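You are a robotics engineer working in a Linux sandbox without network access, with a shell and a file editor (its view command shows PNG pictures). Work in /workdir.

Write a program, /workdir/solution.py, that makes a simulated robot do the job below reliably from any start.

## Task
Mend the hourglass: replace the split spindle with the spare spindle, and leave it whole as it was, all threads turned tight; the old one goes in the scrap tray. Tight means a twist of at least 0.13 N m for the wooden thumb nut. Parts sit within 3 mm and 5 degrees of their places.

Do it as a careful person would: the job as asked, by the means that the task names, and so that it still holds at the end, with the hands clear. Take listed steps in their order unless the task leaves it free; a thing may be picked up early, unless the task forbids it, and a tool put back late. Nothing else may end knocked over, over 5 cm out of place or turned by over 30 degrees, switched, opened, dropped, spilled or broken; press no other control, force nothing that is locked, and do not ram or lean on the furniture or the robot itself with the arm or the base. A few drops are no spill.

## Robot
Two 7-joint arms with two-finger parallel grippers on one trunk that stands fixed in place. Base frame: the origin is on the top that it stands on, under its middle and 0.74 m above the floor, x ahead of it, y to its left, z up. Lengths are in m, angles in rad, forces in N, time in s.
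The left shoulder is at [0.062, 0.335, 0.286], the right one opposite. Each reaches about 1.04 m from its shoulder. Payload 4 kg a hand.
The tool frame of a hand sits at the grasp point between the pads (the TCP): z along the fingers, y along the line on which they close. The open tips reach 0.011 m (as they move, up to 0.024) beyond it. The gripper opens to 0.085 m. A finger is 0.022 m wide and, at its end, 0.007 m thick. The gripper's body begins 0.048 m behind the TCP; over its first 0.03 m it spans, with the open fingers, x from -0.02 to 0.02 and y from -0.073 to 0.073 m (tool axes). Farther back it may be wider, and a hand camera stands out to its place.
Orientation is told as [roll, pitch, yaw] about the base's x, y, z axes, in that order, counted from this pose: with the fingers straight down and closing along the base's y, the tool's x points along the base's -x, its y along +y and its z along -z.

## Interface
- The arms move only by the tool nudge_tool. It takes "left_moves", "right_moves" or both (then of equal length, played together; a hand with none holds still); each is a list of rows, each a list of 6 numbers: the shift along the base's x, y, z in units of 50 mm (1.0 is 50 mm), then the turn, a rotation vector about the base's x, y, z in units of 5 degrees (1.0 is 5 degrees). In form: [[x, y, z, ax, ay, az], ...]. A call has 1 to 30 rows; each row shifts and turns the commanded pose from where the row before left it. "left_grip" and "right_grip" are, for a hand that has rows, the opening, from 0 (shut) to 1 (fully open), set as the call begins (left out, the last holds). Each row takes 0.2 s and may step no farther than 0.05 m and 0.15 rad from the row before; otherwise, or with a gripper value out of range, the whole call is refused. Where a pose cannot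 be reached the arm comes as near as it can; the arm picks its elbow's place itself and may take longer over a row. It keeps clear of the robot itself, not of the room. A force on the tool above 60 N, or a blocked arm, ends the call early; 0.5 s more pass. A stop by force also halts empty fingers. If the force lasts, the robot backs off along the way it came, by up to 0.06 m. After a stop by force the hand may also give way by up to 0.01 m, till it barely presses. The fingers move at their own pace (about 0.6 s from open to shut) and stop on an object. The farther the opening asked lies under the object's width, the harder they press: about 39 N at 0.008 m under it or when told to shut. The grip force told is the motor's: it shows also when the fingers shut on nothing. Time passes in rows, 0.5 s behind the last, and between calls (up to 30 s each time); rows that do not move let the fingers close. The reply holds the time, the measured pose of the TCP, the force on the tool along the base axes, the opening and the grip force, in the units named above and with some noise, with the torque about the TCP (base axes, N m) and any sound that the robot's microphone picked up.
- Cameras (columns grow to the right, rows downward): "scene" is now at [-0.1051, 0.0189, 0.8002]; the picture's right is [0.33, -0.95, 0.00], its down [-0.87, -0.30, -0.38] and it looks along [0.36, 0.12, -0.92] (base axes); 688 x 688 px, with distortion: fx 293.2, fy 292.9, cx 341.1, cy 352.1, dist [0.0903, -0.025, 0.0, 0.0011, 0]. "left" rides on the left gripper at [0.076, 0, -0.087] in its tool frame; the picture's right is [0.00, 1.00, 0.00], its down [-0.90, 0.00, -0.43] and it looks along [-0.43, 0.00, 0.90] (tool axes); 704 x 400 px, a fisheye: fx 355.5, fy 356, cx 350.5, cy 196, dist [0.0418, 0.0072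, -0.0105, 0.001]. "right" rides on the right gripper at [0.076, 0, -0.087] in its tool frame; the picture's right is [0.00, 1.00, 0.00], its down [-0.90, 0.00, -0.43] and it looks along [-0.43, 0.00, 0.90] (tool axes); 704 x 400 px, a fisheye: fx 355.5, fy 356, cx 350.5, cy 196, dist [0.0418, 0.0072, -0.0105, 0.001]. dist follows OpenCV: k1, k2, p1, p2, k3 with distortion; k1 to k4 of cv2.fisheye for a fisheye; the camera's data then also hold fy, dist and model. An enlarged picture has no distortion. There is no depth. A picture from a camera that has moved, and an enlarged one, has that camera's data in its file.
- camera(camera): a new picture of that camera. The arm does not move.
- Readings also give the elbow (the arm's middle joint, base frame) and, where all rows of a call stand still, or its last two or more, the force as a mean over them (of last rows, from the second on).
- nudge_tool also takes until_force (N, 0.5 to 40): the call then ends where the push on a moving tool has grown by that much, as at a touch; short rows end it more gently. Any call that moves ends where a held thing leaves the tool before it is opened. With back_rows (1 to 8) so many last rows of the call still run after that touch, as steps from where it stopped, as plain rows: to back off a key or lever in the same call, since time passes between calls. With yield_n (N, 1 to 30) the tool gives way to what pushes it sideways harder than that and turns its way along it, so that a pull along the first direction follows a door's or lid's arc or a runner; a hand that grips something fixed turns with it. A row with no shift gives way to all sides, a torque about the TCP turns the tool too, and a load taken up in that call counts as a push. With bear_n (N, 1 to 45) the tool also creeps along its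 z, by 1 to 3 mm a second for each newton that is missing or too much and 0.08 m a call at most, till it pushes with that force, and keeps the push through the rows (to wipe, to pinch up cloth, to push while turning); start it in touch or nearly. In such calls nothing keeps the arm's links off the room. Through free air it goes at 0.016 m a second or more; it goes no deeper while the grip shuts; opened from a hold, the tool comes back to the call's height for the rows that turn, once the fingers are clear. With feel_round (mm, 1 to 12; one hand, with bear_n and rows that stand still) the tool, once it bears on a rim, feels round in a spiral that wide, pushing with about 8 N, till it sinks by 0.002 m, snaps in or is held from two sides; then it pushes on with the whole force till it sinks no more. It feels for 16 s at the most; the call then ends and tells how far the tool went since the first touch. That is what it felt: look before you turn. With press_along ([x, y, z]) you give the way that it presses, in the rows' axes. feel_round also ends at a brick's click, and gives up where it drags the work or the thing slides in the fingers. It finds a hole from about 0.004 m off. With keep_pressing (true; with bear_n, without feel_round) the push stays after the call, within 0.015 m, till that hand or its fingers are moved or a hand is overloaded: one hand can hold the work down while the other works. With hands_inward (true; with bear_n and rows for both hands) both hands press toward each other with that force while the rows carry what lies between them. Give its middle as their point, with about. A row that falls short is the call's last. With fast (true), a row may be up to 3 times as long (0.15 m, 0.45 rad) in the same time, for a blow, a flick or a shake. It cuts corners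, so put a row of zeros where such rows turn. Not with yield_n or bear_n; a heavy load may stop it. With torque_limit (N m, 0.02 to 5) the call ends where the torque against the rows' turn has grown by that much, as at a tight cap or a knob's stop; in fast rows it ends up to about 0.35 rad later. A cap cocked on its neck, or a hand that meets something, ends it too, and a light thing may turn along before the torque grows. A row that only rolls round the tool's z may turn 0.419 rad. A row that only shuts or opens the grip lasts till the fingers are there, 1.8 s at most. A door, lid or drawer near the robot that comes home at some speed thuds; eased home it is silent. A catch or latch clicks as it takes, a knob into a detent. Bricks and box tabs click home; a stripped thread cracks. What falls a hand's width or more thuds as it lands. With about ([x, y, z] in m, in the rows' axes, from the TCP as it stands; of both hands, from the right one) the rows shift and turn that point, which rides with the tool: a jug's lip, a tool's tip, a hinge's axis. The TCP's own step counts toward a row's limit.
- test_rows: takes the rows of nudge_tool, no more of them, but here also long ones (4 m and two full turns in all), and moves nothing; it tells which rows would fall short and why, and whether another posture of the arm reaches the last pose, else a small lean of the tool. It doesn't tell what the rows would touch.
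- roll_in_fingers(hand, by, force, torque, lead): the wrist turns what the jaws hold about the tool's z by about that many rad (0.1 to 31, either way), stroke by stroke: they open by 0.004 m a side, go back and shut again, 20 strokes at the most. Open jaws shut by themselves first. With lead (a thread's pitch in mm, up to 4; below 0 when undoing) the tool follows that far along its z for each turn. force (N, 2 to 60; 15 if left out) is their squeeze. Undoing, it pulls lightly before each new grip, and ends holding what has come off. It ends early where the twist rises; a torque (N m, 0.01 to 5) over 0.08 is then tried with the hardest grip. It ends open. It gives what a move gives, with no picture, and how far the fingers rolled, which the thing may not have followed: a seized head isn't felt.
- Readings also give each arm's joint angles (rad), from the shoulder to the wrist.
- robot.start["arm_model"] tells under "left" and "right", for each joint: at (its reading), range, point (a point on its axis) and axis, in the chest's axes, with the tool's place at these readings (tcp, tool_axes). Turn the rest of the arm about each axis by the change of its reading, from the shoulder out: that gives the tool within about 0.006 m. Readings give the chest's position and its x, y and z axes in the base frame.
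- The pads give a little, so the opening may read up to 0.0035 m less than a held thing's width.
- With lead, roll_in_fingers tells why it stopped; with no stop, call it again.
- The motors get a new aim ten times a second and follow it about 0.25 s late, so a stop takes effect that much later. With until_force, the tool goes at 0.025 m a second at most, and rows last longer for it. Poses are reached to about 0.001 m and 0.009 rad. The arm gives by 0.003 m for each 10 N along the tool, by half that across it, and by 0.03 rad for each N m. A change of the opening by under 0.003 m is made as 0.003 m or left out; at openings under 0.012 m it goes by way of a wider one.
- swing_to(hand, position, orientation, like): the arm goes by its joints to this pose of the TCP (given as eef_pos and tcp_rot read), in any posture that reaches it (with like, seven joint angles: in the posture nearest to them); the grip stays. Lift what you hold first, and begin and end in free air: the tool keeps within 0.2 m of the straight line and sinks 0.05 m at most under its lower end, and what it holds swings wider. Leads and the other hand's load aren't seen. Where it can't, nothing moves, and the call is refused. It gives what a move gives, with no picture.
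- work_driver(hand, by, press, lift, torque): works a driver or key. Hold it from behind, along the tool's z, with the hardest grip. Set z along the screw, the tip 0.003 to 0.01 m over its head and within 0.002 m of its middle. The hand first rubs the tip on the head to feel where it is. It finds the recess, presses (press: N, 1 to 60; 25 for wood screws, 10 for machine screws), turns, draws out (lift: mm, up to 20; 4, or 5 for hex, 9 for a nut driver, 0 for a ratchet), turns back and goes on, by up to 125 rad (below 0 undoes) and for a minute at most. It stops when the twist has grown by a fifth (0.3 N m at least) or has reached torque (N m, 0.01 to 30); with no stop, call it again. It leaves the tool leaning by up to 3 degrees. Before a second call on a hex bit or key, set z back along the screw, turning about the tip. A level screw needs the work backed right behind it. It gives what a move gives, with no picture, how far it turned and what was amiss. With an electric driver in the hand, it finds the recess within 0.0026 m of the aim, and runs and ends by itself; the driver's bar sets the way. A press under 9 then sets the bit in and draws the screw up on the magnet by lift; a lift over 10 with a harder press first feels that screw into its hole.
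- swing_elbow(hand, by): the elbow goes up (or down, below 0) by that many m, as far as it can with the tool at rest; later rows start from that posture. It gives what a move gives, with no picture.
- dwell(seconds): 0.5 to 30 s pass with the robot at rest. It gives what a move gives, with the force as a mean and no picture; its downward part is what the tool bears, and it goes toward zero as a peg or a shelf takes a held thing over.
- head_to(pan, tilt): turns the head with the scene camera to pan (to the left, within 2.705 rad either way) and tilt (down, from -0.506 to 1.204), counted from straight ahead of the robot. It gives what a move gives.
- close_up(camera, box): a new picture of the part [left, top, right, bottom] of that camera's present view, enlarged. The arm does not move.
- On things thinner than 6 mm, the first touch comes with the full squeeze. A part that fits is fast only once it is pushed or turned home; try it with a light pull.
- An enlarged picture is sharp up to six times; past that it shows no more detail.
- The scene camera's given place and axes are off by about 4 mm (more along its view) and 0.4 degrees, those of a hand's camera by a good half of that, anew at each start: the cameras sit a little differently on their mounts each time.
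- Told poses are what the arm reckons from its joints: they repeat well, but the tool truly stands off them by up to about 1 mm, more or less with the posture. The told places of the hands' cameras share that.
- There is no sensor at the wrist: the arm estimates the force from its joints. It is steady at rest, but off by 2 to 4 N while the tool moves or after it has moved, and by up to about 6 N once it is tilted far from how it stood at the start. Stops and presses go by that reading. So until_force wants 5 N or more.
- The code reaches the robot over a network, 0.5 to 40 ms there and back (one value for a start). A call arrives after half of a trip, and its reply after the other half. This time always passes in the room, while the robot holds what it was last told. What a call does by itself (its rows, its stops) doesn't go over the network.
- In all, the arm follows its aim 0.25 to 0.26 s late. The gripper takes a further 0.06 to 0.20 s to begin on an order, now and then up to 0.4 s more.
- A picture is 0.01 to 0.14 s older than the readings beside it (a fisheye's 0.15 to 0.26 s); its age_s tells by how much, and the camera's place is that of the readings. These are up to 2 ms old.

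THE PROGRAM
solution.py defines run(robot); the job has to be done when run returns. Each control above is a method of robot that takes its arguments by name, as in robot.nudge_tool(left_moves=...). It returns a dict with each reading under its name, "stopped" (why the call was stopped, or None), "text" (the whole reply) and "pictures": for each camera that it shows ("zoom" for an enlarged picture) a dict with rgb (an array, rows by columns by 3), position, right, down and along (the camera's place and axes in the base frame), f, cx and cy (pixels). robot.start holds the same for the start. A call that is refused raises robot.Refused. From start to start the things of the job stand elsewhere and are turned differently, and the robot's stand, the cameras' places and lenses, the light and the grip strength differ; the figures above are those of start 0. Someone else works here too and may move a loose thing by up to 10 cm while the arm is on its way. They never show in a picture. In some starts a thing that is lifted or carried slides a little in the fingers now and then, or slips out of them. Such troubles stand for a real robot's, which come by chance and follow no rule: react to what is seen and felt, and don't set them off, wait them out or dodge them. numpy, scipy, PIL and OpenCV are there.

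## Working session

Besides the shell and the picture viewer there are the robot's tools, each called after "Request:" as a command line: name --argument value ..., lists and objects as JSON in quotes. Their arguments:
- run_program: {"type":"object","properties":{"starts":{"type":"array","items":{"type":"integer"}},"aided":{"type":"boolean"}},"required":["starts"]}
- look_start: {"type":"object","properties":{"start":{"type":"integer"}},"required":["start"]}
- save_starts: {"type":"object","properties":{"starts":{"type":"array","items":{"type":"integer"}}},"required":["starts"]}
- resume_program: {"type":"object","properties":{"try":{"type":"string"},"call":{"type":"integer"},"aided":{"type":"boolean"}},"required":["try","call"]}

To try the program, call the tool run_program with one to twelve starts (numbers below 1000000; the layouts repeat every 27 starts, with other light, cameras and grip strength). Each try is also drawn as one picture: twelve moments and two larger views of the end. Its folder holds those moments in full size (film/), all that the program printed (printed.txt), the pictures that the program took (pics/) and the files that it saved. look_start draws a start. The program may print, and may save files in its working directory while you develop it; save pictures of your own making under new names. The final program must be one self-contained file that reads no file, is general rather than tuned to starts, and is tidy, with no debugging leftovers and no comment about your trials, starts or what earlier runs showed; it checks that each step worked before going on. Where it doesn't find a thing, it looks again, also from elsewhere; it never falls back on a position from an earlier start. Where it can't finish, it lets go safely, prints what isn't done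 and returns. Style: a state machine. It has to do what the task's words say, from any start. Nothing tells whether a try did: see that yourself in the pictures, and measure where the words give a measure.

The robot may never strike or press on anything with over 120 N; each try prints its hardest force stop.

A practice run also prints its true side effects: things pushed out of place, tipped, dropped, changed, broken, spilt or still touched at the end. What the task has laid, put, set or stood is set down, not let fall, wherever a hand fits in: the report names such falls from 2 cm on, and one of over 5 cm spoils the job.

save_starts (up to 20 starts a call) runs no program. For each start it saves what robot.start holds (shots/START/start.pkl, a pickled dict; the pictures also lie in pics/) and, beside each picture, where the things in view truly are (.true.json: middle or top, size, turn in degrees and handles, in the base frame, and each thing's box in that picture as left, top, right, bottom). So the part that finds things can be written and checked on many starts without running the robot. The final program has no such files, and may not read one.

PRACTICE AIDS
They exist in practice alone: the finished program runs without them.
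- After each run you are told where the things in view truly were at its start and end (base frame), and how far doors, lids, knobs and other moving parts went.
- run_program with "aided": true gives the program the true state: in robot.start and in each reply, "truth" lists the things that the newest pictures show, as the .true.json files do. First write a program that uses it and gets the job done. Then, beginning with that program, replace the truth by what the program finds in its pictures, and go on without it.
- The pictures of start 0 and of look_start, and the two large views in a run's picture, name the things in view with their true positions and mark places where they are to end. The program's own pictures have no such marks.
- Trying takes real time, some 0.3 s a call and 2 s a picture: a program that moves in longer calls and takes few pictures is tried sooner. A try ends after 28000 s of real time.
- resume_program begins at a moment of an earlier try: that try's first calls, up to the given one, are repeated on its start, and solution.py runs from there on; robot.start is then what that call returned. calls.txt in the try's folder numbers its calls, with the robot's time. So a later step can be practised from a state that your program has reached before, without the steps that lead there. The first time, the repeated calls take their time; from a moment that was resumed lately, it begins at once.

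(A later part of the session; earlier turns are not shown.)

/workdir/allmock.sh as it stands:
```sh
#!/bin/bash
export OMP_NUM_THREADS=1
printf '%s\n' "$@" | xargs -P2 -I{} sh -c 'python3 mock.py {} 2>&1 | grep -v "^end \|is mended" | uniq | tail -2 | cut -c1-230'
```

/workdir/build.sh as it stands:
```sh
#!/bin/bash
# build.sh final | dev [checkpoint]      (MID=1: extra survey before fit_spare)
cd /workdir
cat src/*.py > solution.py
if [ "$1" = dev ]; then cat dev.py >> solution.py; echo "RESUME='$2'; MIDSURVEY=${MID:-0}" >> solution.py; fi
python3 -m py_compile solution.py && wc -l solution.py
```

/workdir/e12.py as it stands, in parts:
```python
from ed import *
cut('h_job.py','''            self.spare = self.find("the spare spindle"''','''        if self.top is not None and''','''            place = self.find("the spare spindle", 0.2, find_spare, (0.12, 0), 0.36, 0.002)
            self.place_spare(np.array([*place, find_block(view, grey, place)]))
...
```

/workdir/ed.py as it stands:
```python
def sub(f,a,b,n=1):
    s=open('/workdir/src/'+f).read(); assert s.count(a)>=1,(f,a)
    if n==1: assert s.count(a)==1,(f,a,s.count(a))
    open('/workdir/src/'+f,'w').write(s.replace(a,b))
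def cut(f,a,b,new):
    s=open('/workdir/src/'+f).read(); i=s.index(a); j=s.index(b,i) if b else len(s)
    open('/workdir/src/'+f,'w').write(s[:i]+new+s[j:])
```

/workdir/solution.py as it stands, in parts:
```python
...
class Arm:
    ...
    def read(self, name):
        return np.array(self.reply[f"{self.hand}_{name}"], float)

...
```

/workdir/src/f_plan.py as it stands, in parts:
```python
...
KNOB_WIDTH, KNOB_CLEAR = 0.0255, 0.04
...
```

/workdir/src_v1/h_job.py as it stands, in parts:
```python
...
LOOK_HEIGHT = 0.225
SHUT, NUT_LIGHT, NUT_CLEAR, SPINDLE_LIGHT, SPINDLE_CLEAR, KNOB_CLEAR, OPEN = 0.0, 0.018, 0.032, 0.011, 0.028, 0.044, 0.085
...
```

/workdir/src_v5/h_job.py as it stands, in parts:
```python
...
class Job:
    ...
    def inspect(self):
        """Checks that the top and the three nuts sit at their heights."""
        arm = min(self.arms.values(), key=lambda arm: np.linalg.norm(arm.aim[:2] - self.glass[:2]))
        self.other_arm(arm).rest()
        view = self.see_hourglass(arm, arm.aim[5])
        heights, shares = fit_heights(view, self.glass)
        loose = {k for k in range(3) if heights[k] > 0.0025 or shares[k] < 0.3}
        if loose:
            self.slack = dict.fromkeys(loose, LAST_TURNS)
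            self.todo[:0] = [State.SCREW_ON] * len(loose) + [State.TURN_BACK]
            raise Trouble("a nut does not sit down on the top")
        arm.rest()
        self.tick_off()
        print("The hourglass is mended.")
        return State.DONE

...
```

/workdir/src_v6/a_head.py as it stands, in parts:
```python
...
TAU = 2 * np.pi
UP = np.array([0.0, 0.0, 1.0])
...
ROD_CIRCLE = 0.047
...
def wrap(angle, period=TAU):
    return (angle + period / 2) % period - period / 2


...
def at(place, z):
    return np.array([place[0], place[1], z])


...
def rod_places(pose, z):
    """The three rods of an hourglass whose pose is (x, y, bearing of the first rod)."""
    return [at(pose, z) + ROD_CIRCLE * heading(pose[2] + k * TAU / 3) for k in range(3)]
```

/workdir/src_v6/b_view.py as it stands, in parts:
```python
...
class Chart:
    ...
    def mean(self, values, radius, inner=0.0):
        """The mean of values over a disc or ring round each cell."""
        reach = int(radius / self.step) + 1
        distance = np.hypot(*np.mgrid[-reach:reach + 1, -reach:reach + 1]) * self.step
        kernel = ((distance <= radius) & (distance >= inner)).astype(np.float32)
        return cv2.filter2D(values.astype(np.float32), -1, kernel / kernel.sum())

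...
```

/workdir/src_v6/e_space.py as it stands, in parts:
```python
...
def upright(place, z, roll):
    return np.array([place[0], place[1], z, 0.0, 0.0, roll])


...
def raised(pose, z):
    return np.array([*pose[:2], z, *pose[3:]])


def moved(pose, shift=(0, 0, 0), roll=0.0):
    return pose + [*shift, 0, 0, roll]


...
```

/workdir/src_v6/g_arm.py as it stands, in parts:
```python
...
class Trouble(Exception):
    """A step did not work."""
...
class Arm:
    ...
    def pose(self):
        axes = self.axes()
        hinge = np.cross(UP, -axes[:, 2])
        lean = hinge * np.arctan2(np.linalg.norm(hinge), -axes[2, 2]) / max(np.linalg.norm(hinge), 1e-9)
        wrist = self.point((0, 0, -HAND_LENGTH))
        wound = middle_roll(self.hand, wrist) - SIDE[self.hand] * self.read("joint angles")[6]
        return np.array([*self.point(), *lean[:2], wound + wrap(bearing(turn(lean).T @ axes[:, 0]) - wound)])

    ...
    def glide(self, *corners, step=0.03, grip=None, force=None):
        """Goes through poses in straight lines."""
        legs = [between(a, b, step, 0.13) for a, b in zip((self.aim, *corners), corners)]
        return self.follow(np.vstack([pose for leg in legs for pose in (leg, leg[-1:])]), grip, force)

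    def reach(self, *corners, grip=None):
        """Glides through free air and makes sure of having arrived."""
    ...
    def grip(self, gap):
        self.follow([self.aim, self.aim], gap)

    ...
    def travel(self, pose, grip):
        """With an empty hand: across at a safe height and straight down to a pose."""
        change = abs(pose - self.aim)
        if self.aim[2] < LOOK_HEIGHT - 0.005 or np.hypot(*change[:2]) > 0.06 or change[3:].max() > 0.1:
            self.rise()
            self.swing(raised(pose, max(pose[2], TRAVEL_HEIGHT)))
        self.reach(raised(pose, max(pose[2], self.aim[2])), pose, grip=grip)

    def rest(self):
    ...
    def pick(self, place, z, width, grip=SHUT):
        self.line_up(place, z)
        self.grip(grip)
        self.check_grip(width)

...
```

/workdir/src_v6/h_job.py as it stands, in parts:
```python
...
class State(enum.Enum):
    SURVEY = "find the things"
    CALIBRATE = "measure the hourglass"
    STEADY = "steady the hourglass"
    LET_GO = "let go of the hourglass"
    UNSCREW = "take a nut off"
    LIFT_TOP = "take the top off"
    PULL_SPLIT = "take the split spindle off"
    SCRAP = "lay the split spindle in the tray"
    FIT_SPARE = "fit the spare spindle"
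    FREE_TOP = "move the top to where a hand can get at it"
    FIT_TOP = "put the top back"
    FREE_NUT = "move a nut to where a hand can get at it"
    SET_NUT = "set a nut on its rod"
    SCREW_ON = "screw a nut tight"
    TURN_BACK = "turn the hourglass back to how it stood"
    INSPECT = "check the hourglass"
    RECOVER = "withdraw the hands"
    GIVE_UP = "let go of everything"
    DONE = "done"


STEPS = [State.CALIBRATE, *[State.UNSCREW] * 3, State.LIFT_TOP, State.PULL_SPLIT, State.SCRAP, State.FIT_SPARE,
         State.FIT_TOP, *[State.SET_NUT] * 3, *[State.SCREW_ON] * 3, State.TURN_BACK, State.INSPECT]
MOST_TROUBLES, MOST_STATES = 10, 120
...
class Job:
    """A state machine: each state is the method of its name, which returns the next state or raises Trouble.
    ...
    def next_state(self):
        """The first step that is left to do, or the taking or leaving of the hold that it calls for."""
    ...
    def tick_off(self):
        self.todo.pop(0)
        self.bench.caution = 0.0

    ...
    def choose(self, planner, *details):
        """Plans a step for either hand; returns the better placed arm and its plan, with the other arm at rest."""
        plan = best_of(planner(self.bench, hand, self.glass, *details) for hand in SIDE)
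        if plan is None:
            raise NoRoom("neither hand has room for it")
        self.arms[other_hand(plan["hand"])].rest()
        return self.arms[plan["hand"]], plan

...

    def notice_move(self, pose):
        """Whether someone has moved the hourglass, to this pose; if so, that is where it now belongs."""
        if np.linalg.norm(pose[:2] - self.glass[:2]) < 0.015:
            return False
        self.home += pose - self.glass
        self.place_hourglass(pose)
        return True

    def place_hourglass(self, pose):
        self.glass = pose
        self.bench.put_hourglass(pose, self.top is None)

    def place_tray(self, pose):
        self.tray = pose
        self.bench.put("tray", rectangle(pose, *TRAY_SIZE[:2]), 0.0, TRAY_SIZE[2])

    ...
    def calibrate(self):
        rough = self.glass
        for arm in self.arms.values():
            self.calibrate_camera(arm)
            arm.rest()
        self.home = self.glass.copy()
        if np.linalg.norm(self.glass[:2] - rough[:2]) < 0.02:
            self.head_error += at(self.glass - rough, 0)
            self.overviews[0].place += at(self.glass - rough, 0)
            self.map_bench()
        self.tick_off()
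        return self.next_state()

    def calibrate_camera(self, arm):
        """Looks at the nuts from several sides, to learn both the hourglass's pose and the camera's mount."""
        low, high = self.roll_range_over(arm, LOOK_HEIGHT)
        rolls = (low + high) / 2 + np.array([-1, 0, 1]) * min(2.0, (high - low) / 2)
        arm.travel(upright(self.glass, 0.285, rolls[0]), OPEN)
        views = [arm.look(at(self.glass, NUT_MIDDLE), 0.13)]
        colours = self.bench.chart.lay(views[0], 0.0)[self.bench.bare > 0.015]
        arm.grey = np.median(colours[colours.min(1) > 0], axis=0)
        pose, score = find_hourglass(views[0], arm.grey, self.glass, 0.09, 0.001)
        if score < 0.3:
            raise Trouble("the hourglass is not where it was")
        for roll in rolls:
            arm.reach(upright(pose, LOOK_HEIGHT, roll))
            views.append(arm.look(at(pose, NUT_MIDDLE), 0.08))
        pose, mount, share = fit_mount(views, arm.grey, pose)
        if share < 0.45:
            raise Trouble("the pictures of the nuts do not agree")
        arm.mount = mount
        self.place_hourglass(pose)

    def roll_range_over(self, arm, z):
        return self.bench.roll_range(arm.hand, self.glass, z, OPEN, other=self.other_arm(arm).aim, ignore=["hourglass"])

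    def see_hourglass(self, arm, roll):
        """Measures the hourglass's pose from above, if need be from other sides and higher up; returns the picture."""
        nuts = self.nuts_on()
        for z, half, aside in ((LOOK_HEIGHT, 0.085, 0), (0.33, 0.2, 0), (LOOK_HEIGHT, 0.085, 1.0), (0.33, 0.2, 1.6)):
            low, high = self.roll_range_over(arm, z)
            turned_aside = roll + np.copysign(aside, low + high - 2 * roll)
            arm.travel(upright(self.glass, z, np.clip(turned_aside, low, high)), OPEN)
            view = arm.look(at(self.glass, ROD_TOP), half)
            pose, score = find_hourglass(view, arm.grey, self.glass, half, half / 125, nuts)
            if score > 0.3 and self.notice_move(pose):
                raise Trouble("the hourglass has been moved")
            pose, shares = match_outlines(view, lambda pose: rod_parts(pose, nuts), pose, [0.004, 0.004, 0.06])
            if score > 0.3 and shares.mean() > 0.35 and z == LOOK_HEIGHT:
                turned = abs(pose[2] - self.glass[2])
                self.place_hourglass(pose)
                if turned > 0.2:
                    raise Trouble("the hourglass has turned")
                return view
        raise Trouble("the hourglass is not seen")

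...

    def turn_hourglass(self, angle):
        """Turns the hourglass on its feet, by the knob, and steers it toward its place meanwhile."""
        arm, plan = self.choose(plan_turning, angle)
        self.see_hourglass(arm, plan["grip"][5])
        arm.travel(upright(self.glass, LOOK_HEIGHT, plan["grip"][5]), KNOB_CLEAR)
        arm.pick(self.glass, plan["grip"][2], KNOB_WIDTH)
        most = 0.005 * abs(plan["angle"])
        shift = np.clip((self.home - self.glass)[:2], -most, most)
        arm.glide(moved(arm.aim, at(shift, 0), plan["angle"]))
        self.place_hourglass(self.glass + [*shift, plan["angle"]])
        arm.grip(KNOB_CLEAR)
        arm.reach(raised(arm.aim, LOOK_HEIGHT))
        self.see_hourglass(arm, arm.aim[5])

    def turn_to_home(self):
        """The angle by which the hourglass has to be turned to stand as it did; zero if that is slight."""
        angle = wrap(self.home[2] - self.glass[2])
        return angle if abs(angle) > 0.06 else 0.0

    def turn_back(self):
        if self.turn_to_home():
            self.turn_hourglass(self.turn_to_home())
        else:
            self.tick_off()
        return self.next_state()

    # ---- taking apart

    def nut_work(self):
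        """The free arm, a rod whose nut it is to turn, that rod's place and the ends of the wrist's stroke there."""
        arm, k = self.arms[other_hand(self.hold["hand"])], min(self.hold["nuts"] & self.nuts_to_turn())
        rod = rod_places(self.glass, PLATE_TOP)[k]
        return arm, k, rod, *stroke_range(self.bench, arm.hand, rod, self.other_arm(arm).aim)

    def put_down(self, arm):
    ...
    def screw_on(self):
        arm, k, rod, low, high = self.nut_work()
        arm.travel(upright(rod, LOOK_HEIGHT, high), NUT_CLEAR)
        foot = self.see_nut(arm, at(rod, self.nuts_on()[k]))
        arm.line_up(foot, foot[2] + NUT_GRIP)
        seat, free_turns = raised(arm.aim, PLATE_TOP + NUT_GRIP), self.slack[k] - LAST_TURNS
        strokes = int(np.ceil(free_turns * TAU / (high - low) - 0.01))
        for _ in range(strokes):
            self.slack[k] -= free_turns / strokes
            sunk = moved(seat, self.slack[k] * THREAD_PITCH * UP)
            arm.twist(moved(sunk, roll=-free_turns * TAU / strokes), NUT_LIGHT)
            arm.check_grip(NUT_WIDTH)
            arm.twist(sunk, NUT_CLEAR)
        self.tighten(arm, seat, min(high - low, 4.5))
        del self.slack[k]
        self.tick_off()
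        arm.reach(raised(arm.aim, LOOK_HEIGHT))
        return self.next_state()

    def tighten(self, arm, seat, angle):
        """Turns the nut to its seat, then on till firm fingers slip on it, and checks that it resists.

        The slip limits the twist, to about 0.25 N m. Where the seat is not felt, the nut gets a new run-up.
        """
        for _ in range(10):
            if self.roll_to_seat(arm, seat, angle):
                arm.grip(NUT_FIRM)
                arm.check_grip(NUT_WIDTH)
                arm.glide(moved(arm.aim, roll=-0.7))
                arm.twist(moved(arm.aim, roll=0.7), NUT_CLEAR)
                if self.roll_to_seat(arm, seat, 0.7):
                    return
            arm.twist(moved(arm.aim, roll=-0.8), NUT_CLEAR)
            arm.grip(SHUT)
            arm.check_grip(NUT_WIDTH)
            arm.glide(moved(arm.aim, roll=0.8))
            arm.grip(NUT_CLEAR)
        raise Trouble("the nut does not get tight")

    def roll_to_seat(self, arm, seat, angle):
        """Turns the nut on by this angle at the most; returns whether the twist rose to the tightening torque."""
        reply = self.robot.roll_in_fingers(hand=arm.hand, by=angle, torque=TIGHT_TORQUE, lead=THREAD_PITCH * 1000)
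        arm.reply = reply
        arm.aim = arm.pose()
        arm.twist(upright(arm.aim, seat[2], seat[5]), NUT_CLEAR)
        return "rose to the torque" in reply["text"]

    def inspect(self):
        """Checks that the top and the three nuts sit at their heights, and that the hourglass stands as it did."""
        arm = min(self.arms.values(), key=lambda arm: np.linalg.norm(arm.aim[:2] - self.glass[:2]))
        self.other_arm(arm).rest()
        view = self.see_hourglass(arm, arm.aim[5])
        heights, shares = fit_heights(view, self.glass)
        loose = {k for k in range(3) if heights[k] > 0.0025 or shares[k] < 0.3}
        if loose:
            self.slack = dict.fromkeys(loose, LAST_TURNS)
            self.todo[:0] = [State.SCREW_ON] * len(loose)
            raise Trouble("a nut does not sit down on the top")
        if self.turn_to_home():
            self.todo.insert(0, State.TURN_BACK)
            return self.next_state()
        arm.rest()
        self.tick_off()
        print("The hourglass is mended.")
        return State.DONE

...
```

```bash
cd /workdir && export OMP_NUM_THREADS=1 && cat > e13.py <<'EOF'
from ed import *
cut('h_job.py','    def notice_move(self, pose):','    def place_hourglass(','''    def notice_move(self, pose):
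        """Whether the hourglass has gone far, to this pose.

        If it has only swivelled about a spindle, that was the robot's doing. Else someone has moved it, and that is
        where it now belongs.
        """
        shifts = np.linalg.norm(np.subtract(rod_places(pose, 0), rod_places(self.glass, 0)), axis=1)
        if shifts.max() < 0.02:
            return False
        if shifts.min() > 0.015:
            self.home += pose - self.glass
        self.place_hourglass(pose)
        return True

''')
sub('h_job.py','raise Trouble("the hourglass has been moved")','raise Trouble("the hourglass is not where it was")')
cut('h_job.py','    def turn_hourglass(self, angle):','    # ---- taking apart','''    def turn_hourglass(self, angle, lift=0.0):
        """Turns the hourglass by the knob and steers it toward its place: all the way if lifted, else a little."""
        arm, plan = self.choose(plan_turning, angle)
        goal = np.array([*self.home[:2], self.glass[2] + plan["angle"]])
        self.see_hourglass(arm, plan["grip"][5])
        most = 0.05 if lift else 0.005 * abs(plan["angle"])
        change = np.clip(goal - self.glass, [-most, -most, -TAU], [most, most, TAU])
        if np.linalg.norm(change * [1, 1, ROD_CIRCLE]) < 0.002:
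            return
        arm.travel(upright(self.glass, LOOK_HEIGHT, plan["grip"][5]), KNOB_CLEAR)
        arm.pick(self.glass, plan["grip"][2], KNOB_WIDTH)
        end = moved(arm.aim, at(change, 0), change[2])
        arm.glide(moved(arm.aim, lift * UP), moved(end, lift * UP), end, step=0.003)
        self.place_hourglass(self.glass + change)
        arm.grip(KNOB_CLEAR)
        arm.reach(raised(arm.aim, LOOK_HEIGHT))
        self.see_hourglass(arm, arm.aim[5])

    def put_back(self):
        self.turn_hourglass(wrap(self.home[2] - self.glass[2]), lift=0.005)
        if abs(wrap(self.home[2] - self.glass[2])) < 0.06:
            self.tick_off()
        return self.next_state()

''')
sub('h_job.py','TURN_BACK = "turn the hourglass back to how it stood"','PUT_BACK = "stand the hourglass as it stood"')
sub('h_job.py','State.TURN_BACK, State.INSPECT]','State.PUT_BACK, State.INSPECT]')
sub('h_job.py',"Checks that the top and the three nuts sit at their heights, and that the hourglass stands as it did.","Checks that the top and the three nuts sit at their heights.")
sub('h_job.py',"""[State.SCREW_ON] * len(loose)
            raise Trouble("a nut does not sit down on the top")
        if self.turn_to_home():
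            self.todo.insert(0, State.TURN_BACK)
            return self.next_state()
""","""[State.SCREW_ON] * len(loose) + [State.PUT_BACK]
            raise Trouble("a nut does not sit down on the top")
""")
sub('h_job.py','self.tighten(arm, seat, min(high - low, 4.5))','self.tighten(arm, k, seat, high - low)')
sub('h_job.py','def tighten(self, arm, seat, angle):','def tighten(self, arm, k, seat, stroke):')
sub('h_job.py','''            if self.roll_to_seat(arm, seat, angle):
''','''            if self.roll_to_seat(arm, seat, min(stroke, 1.4 + self.slack[k] * TAU)):
                self.slack[k] = 0.0
''')
sub('h_job.py','''        for arm in self.arms.values():
            self.calibrate_camera(arm)
            arm.rest()
        self.home = self.glass.copy()
''','''        self.home = np.mean([self.calibrate_camera(arm) for arm in self.arms.values()], axis=0)
''')
sub('h_job.py','''        arm.mount = mount
        self.place_hourglass(pose)
''','''        arm.mount = mount
        self.place_hourglass(pose)
        arm.rest()
        return pose
''')
EOF
python3 e13.py; grep -n "TURN_BACK\|turn_back" src/*.py dev.py mock.py; sed -n '80,130p' dev.py; sed -n '/def calibrate(self)/,/def roll_range_over/p' src/h_job.py
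```

```text
        if name=='fit_spare' and MIDSURVEY and not self.__dict__.get('mid'): self.mid=True; return State.SURVEY
        self.robot.note('==',name,self.robot.n,'t%.0f'%self.robot.t); self.robot.tag=name
        if name not in ('survey','calibrate'): _dump(self,State[name.upper()])
        try: return fn(self)
        except Exception as e:
            self.robot.note('!!',name,e if isinstance(e,Trouble) else _tb.format_exc()); raise
    setattr(Job,name,f)
def run(robot):
    if not _L[0]:
        for n in dir(Job):
            if n.startswith(('see_','calibrate_')): _traced(n)
        for st in State:
            if hasattr(Job,st.name.lower()): _staged(st.name.lower())
    L=_L[0]=Logged(robot); job=L.job=Job(L); t0=_tm.time(); state=State.SURVEY
    if RESUME:
        d=_pk.load(open(RESUME,'rb')); job.__dict__.update(d['job']); job.todo=[State[t] for t in job.todo]; job.bench.__dict__.update(d['bench']); L.n=d['n']; state=State[d['state']]
        first=_pk.load(open(RESUME.rsplit('/',1)[0]+'/lens.pkl','rb')); L.start={**robot.start,'pictures':first}
        for h,a in job.arms.items(): a.__dict__.update(d['arms'][h])
    _pk.dump({h:L.start['pictures'][h] for h in SIDE},open('lens.pkl','wb'))
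    job.run(state)
    print('end t%.0f w%.0f n%d'%(L.t,_tm.time()-t0,L.n))
    def calibrate(self):
        rough = self.glass
        self.home = np.mean([self.calibrate_camera(arm) for arm in self.arms.values()], axis=0)
        if np.linalg.norm(self.glass[:2] - rough[:2]) < 0.02:
            self.head_error += at(self.glass - rough, 0)
            self.overviews[0].place += at(self.glass - rough, 0)
            self.map_bench()
        self.tick_off()
        return self.next_state()

    def calibrate_camera(self, arm):
        """Looks at the nuts from several sides, to learn both the hourglass's pose and the camera's mount."""
        low, high = self.roll_range_over(arm, LOOK_HEIGHT)
        rolls = (low + high) / 2 + np.array([-1, 0, 1]) * min(2.0, (high - low) / 2)
        arm.travel(upright(self.glass, 0.285, rolls[0]), OPEN)
        views = [arm.look(at(self.glass, NUT_MIDDLE), 0.13)]
        colours = self.bench.chart.lay(views[0], 0.0)[self.bench.bare > 0.015]
        arm.grey = np.median(colours[colours.min(1) > 0], axis=0)
        pose, score = find_hourglass(views[0], arm.grey, self.glass, 0.09, 0.001)
        if score < 0.3:
            raise Trouble("the hourglass is not where it was")
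        for roll in rolls:
            arm.reach(upright(pose, LOOK_HEIGHT, roll))
            views.append(arm.look(at(pose, NUT_MIDDLE), 0.08))
        pose, mount, share = fit_mount(views, arm.grey, pose)
        if share < 0.45:
            raise Trouble("the pictures of the nuts do not agree")
        arm.mount = mount
        self.place_hourglass(pose)
        arm.rest()
        return pose

    def roll_range_over(self, arm, z):
```

```bash
cd /workdir && export OMP_NUM_THREADS=1 && python3 - <<'EOF'
from ed import *
sub('h_job.py','''        self.home = np.mean([self.calibrate_camera(arm) for arm in self.arms.values()], axis=0)
''','''        for arm in self.arms.values():
            self.calibrate_camera(arm)
            arm.rest()
        self.home = self.glass.copy()
''')
sub('h_job.py','''        arm.rest()
        return pose
''','')
EOF
./build.sh dev; timeout 300 ./allmock.sh 18 9 0 3
cat > exp_back.py <<'EOF'

STEPS=[State.CALIBRATE,State.PUT_BACK,State.INSPECT]
_cal=Job.calibrate
def _cal2(self):
    s=_cal(self); d=np.array([.014,0,0]); k=int(abs(self.glass[0])*1e4)%4
    self.home=self.home+[(.012,.008,.45),(-.015,.01,-.2),(.003,-.002,0),(.01,-.01,2.1)][k]
    print('home',np.round(self.home[:2]*1000,1),'turn',np.degrees(self.home[2]-self.glass[2]).round()); return s
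Job.calibrate=_cal2
EOF
cat exp_back.py >> solution.py; python3 -m py_compile solution.py
```

```text
2057 solution.py
18 [Hr m0.6 spin20 01] [Hr m1.0 spin0 01] [Hr m0.6 spin120 2] [Hr m1.0 spin0 2] liL-29 liR-198 puL75 puR75 feL19 fe- caL18 ca- seL18 seR17 seL16 se- seL21 seR21 [Hr m1.1 spin0 02] [Hr m0.7 spin120 1] [Hr m1.1 spin0 1] 29s
9 [Hl m1.9 spin0 01] [Hl m1.3 spin120 2] [Hl m1.7 spin0 2] liL31 liR31 puL74 pu- fe- feR19 caL19 caR19 seL21 seR21 se- seR20 se- seR18 [Hl m1.7 spin0 02] [Hl m1.5 spin-120 1] [Hl m1.9 spin0 1] 41s
0 [Hr m1.8 spin0 12] [Hl m1.8 spin0 0] liL-70 liR-146 pu- puR75 feL19 fe- caL19 ca- seL21 seR20 seL18 seR20 seL20 se- [Hr m1.8 spin0 12] [Hl m1.8 spin0 0] 32s
3 [Hl m0.4 spin40 01] [Hl m0.8 spin0 01] [Hl m0.4 spin120 2] [Hl m0.8 spin0 2] liL-35 liR4 puL74 pu- fe- feR19 ca- caR19 seL19 seR19 se- seR20 se- seR18 [Hl m0.8 spin0 02] [Hl m0.4 spin120 1] [Hl m0.8 spin0 1] 31s
```

Request:
run_program --starts '[142,143,148,165,57,76,150,153]' --aided true

```text
start 142: the simulator could not run this start; take another

start 143: the simulator could not run this start; take another

start 148: the simulator could not run this start; take another

start 165: the simulator could not run this start; take another

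start 57: the simulator could not run this start; take another

start 76: the simulator could not run this start; take another

start 150: the simulator could not run this start; take another

start 153: the simulator could not run this start; take another
```

```bash
cd /workdir; ls -d runs/02[4-9]* | tail -10; ls -la runs/025* 2>/dev/null | head -20; df -h /workdir /tmp | cat; du -sh runs /tmp/mock; free -m; tail -14 solution.py; python3 -c "
import importlib.util as u; s=u.spec_from_file_location('s','solution.py'); m=u.module_from_spec(s); s.loader.exec_module(m); print('imports fine', m.STEPS)"
```

```text
runs/024_start153
runs/024_start158
runs/024_start161
runs/024_start162
runs/024_start165
runs/024_start168
runs/024_start171
runs/024_start178
runs/024_start181
runs/024_start183
Filesystem      Size  Used Avail Use% Mounted on
/dev/vda        252G  7.1G   75G   9% /
/dev/vda        252G  7.1G   75G   9% /
4.5G	runs
1.1G	/tmp/mock
               total        used        free      shared  buff/cache   available
Mem:            3984         366        3232          13         632        3617
Swap:              0           0           0
        first=_pk.load(open(RESUME.rsplit('/',1)[0]+'/lens.pkl','rb')); L.start={**robot.start,'pictures':first}
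        for h,a in job.arms.items(): a.__dict__.update(d['arms'][h])
    _pk.dump({h:L.start['pictures'][h] for h in SIDE},open('lens.pkl','wb'))
    job.run(state)
    print('end t%.0f w%.0f n%d'%(L.t,_tm.time()-t0,L.n))
RESUME=''; MIDSURVEY=0

STEPS=[State.CALIBRATE,State.PUT_BACK,State.INSPECT]
_cal=Job.calibrate
def _cal2(self):
    s=_cal(self); d=np.array([.014,0,0]); k=int(abs(self.glass[0])*1e4)%4
    self.home=self.home+[(.012,.008,.45),(-.015,.01,-.2),(.003,-.002,0),(.01,-.01,2.1)][k]
    print('home',np.round(self.home[:2]*1000,1),'turn',np.degrees(self.home[2]-self.glass[2]).round()); return s
Job.calibrate=_cal2
imports fine [<State.CALIBRATE: 'measure the hourglass'>, <State.PUT_BACK: 'stand the hourglass as it stood'>, <State.INSPECT: 'check the hourglass'>]
```

Request:
run_program --starts '[190,191,192,193]' --aided true

```text
start 190: the program ran to its end; ended at 108 s after 58 calls; force stops 0; side effects: none; picture: runs/026_start190/film.png
truly, at the start (base frame, m): hourglass base middle [0.169, 0.033, 0.086], turned -106.0 degrees; sand glass middle [0.169, 0.033, 0.087], turned -106.0 degrees; cherry spindle middle [0.18, -0.013, 0.087], turned -106.0 degrees; cherry spindle middle [0.202, 0.065, 0.087], turned -106.0 degrees; spare spindle middle [0.098, 0.14, 0.068], turned -90.0 degrees; hourglass top middle [0.169, 0.033, 0.162], turned -106.0 degrees; wooden thumb nut middle [0.18, -0.013, 0.173], turned -106.0 degrees; wooden thumb nut middle [0.202, 0.065, 0.173], turned -106.0 degrees; wooden thumb nut middle [0.123, 0.046, 0.173], turned -106.0 degrees; split spindle middle [0.123, 0.046, 0.087], turned -106.0 degrees; scrap tray top [0.108, -0.21, 0.004], turned 0.0 degrees; hourglass leaflet middle [0.418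, -0.086, 0.133], turned -75.0 degrees
truly, at the end (base frame, m): hourglass base middle [0.154, 0.044, 0.086], turned -117.0 degrees; sand glass middle [0.154, 0.044, 0.087], turned -117.0 degrees; cherry spindle middle [0.156, -0.003, 0.087], turned -117.0 degrees; cherry spindle middle [0.193, 0.07, 0.087], turned -117.0 degrees; spare spindle middle [0.098, 0.14, 0.068], turned -90.0 degrees; hourglass top middle [0.154, 0.044, 0.162], turned -117.0 degrees; wooden thumb nut middle [0.156, -0.003, 0.173], turned -117.0 degrees; wooden thumb nut middle [0.193, 0.07, 0.173], turned -117.0 degrees; wooden thumb nut middle [0.112, 0.066, 0.173], turned -117.0 degrees; split spindle middle [0.112, 0.066, 0.087], turned -117.0 degrees; scrap tray top [0.108, -0.21, 0.004], turned 0.0 degrees
home [154.   42.4] turn -11.0
The hourglass is mended.
end t108 w110 n58

start 191: the program ran to its end; ended at 106 s after 56 calls; force stops 0; side effects: none; picture: runs/026_start191/film.png
truly, at the start (base frame, m): hourglass base middle [0.185, -0.065, 0.086], turned 52.0 degrees; sand glass middle [0.185, -0.065, 0.087], turned 52.0 degrees; cherry spindle middle [0.191, -0.018, 0.087], turned 52.0 degrees; cherry spindle middle [0.141, -0.083, 0.087], turned 52.0 degrees; spare spindle middle [0.202, -0.19, 0.068], turned 90.0 degrees; hourglass top middle [0.185, -0.065, 0.162], turned 52.0 degrees; wooden thumb nut middle [0.191, -0.018, 0.173], turned 52.0 degrees; wooden thumb nut middle [0.141, -0.083, 0.173], turned 52.0 degrees; wooden thumb nut middle [0.222, -0.094, 0.173], turned 52.0 degrees; split spindle middle [0.222, -0.094, 0.087], turned 52.0 degrees; scrap tray top [0.192, 0.16, 0.004], turned 180.0 degrees; scrap tray middle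 [0.192, 0.16, 0.015], turned 180.0 degrees
truly, at the end (base frame, m): hourglass base middle [0.195, -0.058, 0.086], turned 78.0 degrees; sand glass middle [0.195, -0.058, 0.087], turned 78.0 degrees; cherry spindle middle [0.181, -0.013, 0.087], turned 78.0 degrees; cherry spindle middle [0.163, -0.093, 0.087], turned 78.0 degrees; spare spindle middle [0.202, -0.19, 0.068], turned 90.0 degrees; hourglass top middle [0.195, -0.058, 0.162], turned 78.0 degrees; wooden thumb nut middle [0.181, -0.013, 0.173], turned 78.0 degrees; wooden thumb nut middle [0.163, -0.093, 0.173], turned 78.0 degrees; wooden thumb nut middle [0.241, -0.068, 0.173], turned 78.0 degrees; split spindle middle [0.241, -0.068, 0.087], turned 78.0 degrees; scrap tray top [0.192, 0.16, 0.004], turned 180.0 degrees; pale segment middle [0.307, -0.46, 0.011], turned 172.0 degrees
home [196.1 -56.6] turn 26.0
The hourglass is mended.
end t106 w101 n56

start 192: the program ran to its end; ended at 106 s after 55 calls; force stops 0; side effects: none; picture: runs/026_start192/film.png
truly, at the start (base frame, m): hourglass base middle [0.177, -0.008, 0.086], turned -122.0 degrees; sand glass middle [0.177, -0.008, 0.087], turned -122.0 degrees; cherry spindle middle [0.175, -0.055, 0.087], turned -122.0 degrees; cherry spindle middle [0.218, 0.014, 0.087], turned -122.0 degrees; spare spindle middle [0.098, 0.14, 0.068], turned -90.0 degrees; hourglass top middle [0.177, -0.008, 0.162], turned -122.0 degrees; wooden thumb nut middle [0.175, -0.055, 0.173], turned -122.0 degrees; wooden thumb nut middle [0.218, 0.014, 0.173], turned -122.0 degrees; wooden thumb nut middle [0.137, 0.017, 0.173], turned -122.0 degrees; split spindle middle [0.137, 0.017, 0.087], turned -122.0 degrees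; scrap tray top [0.108, -0.21, 0.004], turned 0.0 degrees; hourglass leaflet middle [0.397, -0.102, 0.133], turned -84.0 degrees
truly, at the end (base frame, m): hourglass base middle [0.188, 0.0, 0.086], turned -97.0 degrees; sand glass middle [0.188, 0.0, 0.087], turned -97.0 degrees; cherry spindle middle [0.207, -0.043, 0.087], turned -97.0 degrees; cherry spindle middle [0.216, 0.038, 0.087], turned -97.0 degrees; spare spindle middle [0.098, 0.14, 0.068], turned -90.0 degrees; hourglass top middle [0.188, 0.0, 0.162], turned -97.0 degrees; wooden thumb nut middle [0.207, -0.043, 0.173], turned -97.0 degrees; wooden thumb nut middle [0.216, 0.038, 0.173], turned -97.0 degrees; wooden thumb nut middle [0.142, 0.006, 0.173], turned -97.0 degrees; split spindle middle [0.142, 0.006, 0.087], turned -97.0 degrees; scrap tray top [0.108, -0.21, 0.004], turned 0.0 degrees
home [188.4   0.5] turn 26.0
The hourglass is mended.
end t106 w106 n55

start 193: the program ran to its end; ended at 106 s after 56 calls; force stops 0; side effects: none; picture: runs/026_start193/film.png
truly, at the start (base frame, m): hourglass base middle [0.148, 0.014, 0.086], turned -120.0 degrees; sand glass middle [0.148, 0.014, 0.087], turned -120.0 degrees; cherry spindle middle [0.148, -0.033, 0.087], turned -120.0 degrees; cherry spindle middle [0.188, 0.038, 0.087], turned -120.0 degrees; spare spindle middle [0.048, 0.19, 0.068], turned -90.0 degrees; hourglass top middle [0.148, 0.014, 0.162], turned -120.0 degrees; wooden thumb nut middle [0.148, -0.033, 0.173], turned -120.0 degrees; wooden thumb nut middle [0.188, 0.038, 0.173], turned -120.0 degrees; wooden thumb nut middle [0.107, 0.037, 0.173], turned -120.0 degrees; split spindle middle [0.107, 0.037, 0.087], turned -120.0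 degrees; scrap tray top [0.058, -0.16, 0.004], turned 0.0 degrees; hourglass leaflet middle [0.368, -0.178, 0.133], turned -88.0 degrees
truly, at the end (base frame, m): hourglass base middle [0.151, 0.012, 0.086], turned -120.0 degrees; sand glass middle [0.151, 0.012, 0.087], turned -120.0 degrees; cherry spindle middle [0.151, -0.035, 0.087], turned -120.0 degrees; cherry spindle middle [0.191, 0.036, 0.087], turned -120.0 degrees; spare spindle middle [0.048, 0.19, 0.068], turned -90.0 degrees; hourglass top middle [0.151, 0.012, 0.162], turned -120.0 degrees; wooden thumb nut middle [0.151, -0.035, 0.173], turned -120.0 degrees; wooden thumb nut middle [0.191, 0.036, 0.173], turned -120.0 degrees; wooden thumb nut middle [0.11, 0.035, 0.173], turned -120.0 degrees; split spindle middle [0.11, 0.035, 0.087], turned -120.0 degrees; scrap tray top [0.058, -0.16, 0.004], turned 0.0 degrees; hourglass leaflet middle [0.368, -0.178, 0.133], turned -88.0 degrees
home [150.8  11.7] turn 0.0
The hourglass is mended.
end t106 w97 n56
```

```bash
cd /workdir && grep -A22 "^== put_back" runs/026_start191/log.txt | grep -v "^    ~" | cut -c1-190 | tail -13; ./build.sh final; awk 'length>120' solution.py; grep -n -i "trial\|start [0-9]\|run [0-9]\|todo:\|debug\|open(" solution.py; grep -n "print(" solution.py; python3 - <<'EOF'
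import ast,re
s=open('solution.py').read(); t=ast.parse(s)
names=set()
for n in ast.walk(t):
    if isinstance(n,(ast.FunctionDef,ast.ClassDef)): names.add(n.name)
for n in t.body:
    if isinstance(n,ast.Assign):
        for x in ast.walk(n.targets[0]):
            if isinstance(x,ast.Name): names.add(x.id)
print([n for n in names if len(re.findall(r'\b'+n+r'\b',s))<2 and n.upper() not in s])
for f in ast.walk(t):
    if isinstance(f,ast.FunctionDef):
        st={x.id for x in ast.walk(f) if isinstance(x,ast.Name) and isinstance(x.ctx,ast.Store)}|{a.arg for a in f.args.args}
        ld={x.id for x in ast.walk(f) if isinstance(x,ast.Name) and isinstance(x.ctx,ast.Load)}
        u=[x for x in st-ld if not x.startswith('_') and x!='self']
        if u: print(f.name,u)
EOF
diff -r src_v6 src
```

```text
40 t82 nudge l n4 [185.4, -63.9, 225.4] r[-0.1, -0.1, 94.4] F[0.1, 0.0, -0.3] Tz0.04 g40.5/0 J3 -0.1   | 
41 t83 nudge l n2 [185.4, -64.9, 225.1] r[-0.1, -0.1, 94.4] F[-0.2, 0.4, 0.3] Tz-0.15 g40.5/0 J3 -0.1   | 
42 t85 nudge l n5 [185.3, -64.0, 193.5] r[-0.1, -0.1, 94.4] F[-0.3, -0.7, 1.1] Tz0.0 g40.5/0 J3 -0.1   | pale segment1(237,-460,11 y173 t0) pale segment2(307,-460,11 y172 t0)
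43 t86 nudge l n2 [185.8, -64.6, 191.2] r[-0.1, -0.1, 94.4] F[-0.2, -0.3, 1.3] Tz-0.02 g40.5/0 J3 -0.1   | 
44 t87 nudge l n2 [185.9, -64.6, 188.0] r[-0.1, -0.1, 94.4] F[0.0, -1.6, 0.6] Tz-0.06 g40.5/0 J3 -0.1   | 
  > line_up miss [ 0.26 -0.34] tip [0 0 0] aim off [-0.4 -0.2 -0.5]
45 t88 nudge l n2 [185.7, -64.7, 188.1] r[-0.1, -0.1, 94.4] F[-0.9, -1.9, 1.0] Tz-0.06 g26.0/38 J3 -0.1   | cherry1(192,-18,87 y52 t0) cherry2(142,-82,87 y52 t0) top1(186,-64,163 y52 t0) nut
46 t91 nudge l n12 [196.3, -56.7, 188.4] r[0.1, -0.2, 120.0] F[0.4, -0.9, -3.4] Tz0.07 g26.0/38 J3 0.1   | base1(195,-57,86 y78 t1) sand glass1(195,-57,87 y78 t1) cherry1(181,-13,87 y78 t1) 
47 t92 nudge l n2 [196.4, -56.8, 188.5] r[0.1, -0.2, 120.0] F[0.3, 0.5, 0.8] Tz0.14 g40.0/0 J3 0.1   | base1(195,-58,86 y78 t0) sand glass1(195,-58,87 y78 t0) cherry1(181,-13,87 y78 t0) cher
48 t93 nudge l n3 [196.0, -56.8, 225.0] r[0.1, -0.2, 120.0] F[0.1, -0.2, -1.5] Tz-0.22 g40.0/0 J3 0.1   | pale segment1(307,-460,11 y172 t0)
49 t95 nudge l n4 [196.0, -56.9, 224.9] r[0.1, -0.2, 120.0] F[0.1, -0.3, -1.4] Tz-0.23 g85.3/0 J3 0.1   | 
50 t96 nudge l n1 [196.0, -56.9, 224.9] r[0.1, -0.2, 120.0] F[-0.1, -0.1, -1.5] Tz-0.22 g85.3/0 J3 0.1   | 
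51 t96 close   | 
1956 solution.py
1321:        if not self.todo:
1356:        if State.CALIBRATE in self.todo:
1408:        if State.FIT_SPARE in self.todo:
1314:                print(f"Could not {state.value}: {trouble}.")
1919:        print("The hourglass is mended.")
1941:        print("Not done: " + "; ".join(step.value for step in self.todo) + ".")
[]
diff -r src_v6/h_job.py src/h_job.py
20c20
<     TURN_BACK = "turn the hourglass back to how it stood"
---
>     PUT_BACK = "stand the hourglass as it stood"
28c28
<          State.FIT_TOP, *[State.SET_NUT] * 3, *[State.SCREW_ON] * 3, State.TURN_BACK, State.INSPECT]
---
>          State.FIT_TOP, *[State.SET_NUT] * 3, *[State.SCREW_ON] * 3, State.PUT_BACK, State.INSPECT]
173,174c173,179
<         """Whether someone has moved the hourglass, to this pose; if so, that is where it now belongs."""
<         if np.linalg.norm(pose[:2] - self.glass[:2]) < 0.015:
---
>         """Whether the hourglass has gone far, to this pose.
> 
>         If it has only swivelled about a spindle, that was the robot's doing. Else someone has moved it, and that is
>         where it now belongs.
>         """
>         shifts = np.linalg.norm(np.subtract(rod_places(pose, 0), rod_places(self.glass, 0)), axis=1)
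>         if shifts.max() < 0.02:
176c181,182
<         self.home += pose - self.glass
---
>         if shifts.min() > 0.015:
>             self.home += pose - self.glass
247c253
<                 raise Trouble("the hourglass has been moved")
---
>                 raise Trouble("the hourglass is not where it was")
349,350c355,356
<     def turn_hourglass(self, angle):
<         """Turns the hourglass on its feet, by the knob, and steers it toward its place meanwhile."""
---
>     def turn_hourglass(self, angle, lift=0.0):
>         """Turns the hourglass by the knob and steers it toward its place: all the way if lifted, else a little."""
351a358
>         goal = np.array([*self.home[:2], self.glass[2] + plan["angle"]])
352a360,363
>         most = 0.05 if lift else 0.005 * abs(plan["angle"])
>         change = np.clip(goal - self.glass, [-most, -most, -TAU], [most, most, TAU])
>         if np.linalg.norm(change * [1, 1, ROD_CIRCLE]) < 0.002:
>             return
355,358c366,368
<         most = 0.005 * abs(plan["angle"])
<         shift = np.clip((self.home - self.glass)[:2], -most, most)
<         arm.glide(moved(arm.aim, at(shift, 0), plan["angle"]))
<         self.place_hourglass(self.glass + [*shift, plan["angle"]])
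---
>         end = moved(arm.aim, at(change, 0), change[2])
>         arm.glide(moved(arm.aim, lift * UP), moved(end, lift * UP), end, step=0.003)
>         self.place_hourglass(self.glass + change)
363,371c373,375
<     def turn_to_home(self):
<         """The angle by which the hourglass has to be turned to stand as it did; zero if that is slight."""
<         angle = wrap(self.home[2] - self.glass[2])
<         return angle if abs(angle) > 0.06 else 0.0
< 
<     def turn_back(self):
<         if self.turn_to_home():
<             self.turn_hourglass(self.turn_to_home())
<         else:
---
>     def put_back(self):
>         self.turn_hourglass(wrap(self.home[2] - self.glass[2]), lift=0.005)
>         if abs(wrap(self.home[2] - self.glass[2])) < 0.06:
620c624
<         self.tighten(arm, seat, min(high - low, 4.5))
---
>         self.tighten(arm, k, seat, high - low)
626c630
<     def tighten(self, arm, seat, angle):
---
>     def tighten(self, arm, k, seat, stroke):
632c636,637
<             if self.roll_to_seat(arm, seat, angle):
---
>             if self.roll_to_seat(arm, seat, min(stroke, 1.4 + self.slack[k] * TAU)):
>                 self.slack[k] = 0.0
655c660
<         """Checks that the top and the three nuts sit at their heights, and that the hourglass stands as it did."""
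---
>         """Checks that the top and the three nuts sit at their heights."""
663c668
<             self.todo[:0] = [State.SCREW_ON] * len(loose)
---
>             self.todo[:0] = [State.SCREW_ON] * len(loose) + [State.PUT_BACK]
665,667d669
<         if self.turn_to_home():
<             self.todo.insert(0, State.TURN_BACK)
<             return self.next_state()
```

```bash
cd /workdir && rm -rf src_v7 && cp -r src src_v7 && cp solution.py final_v7.py && rm -rf /tmp/mock; md5sum solution.py
```

```text
ba2ac0f832790f955fd847dc2ed29435  solution.py
```

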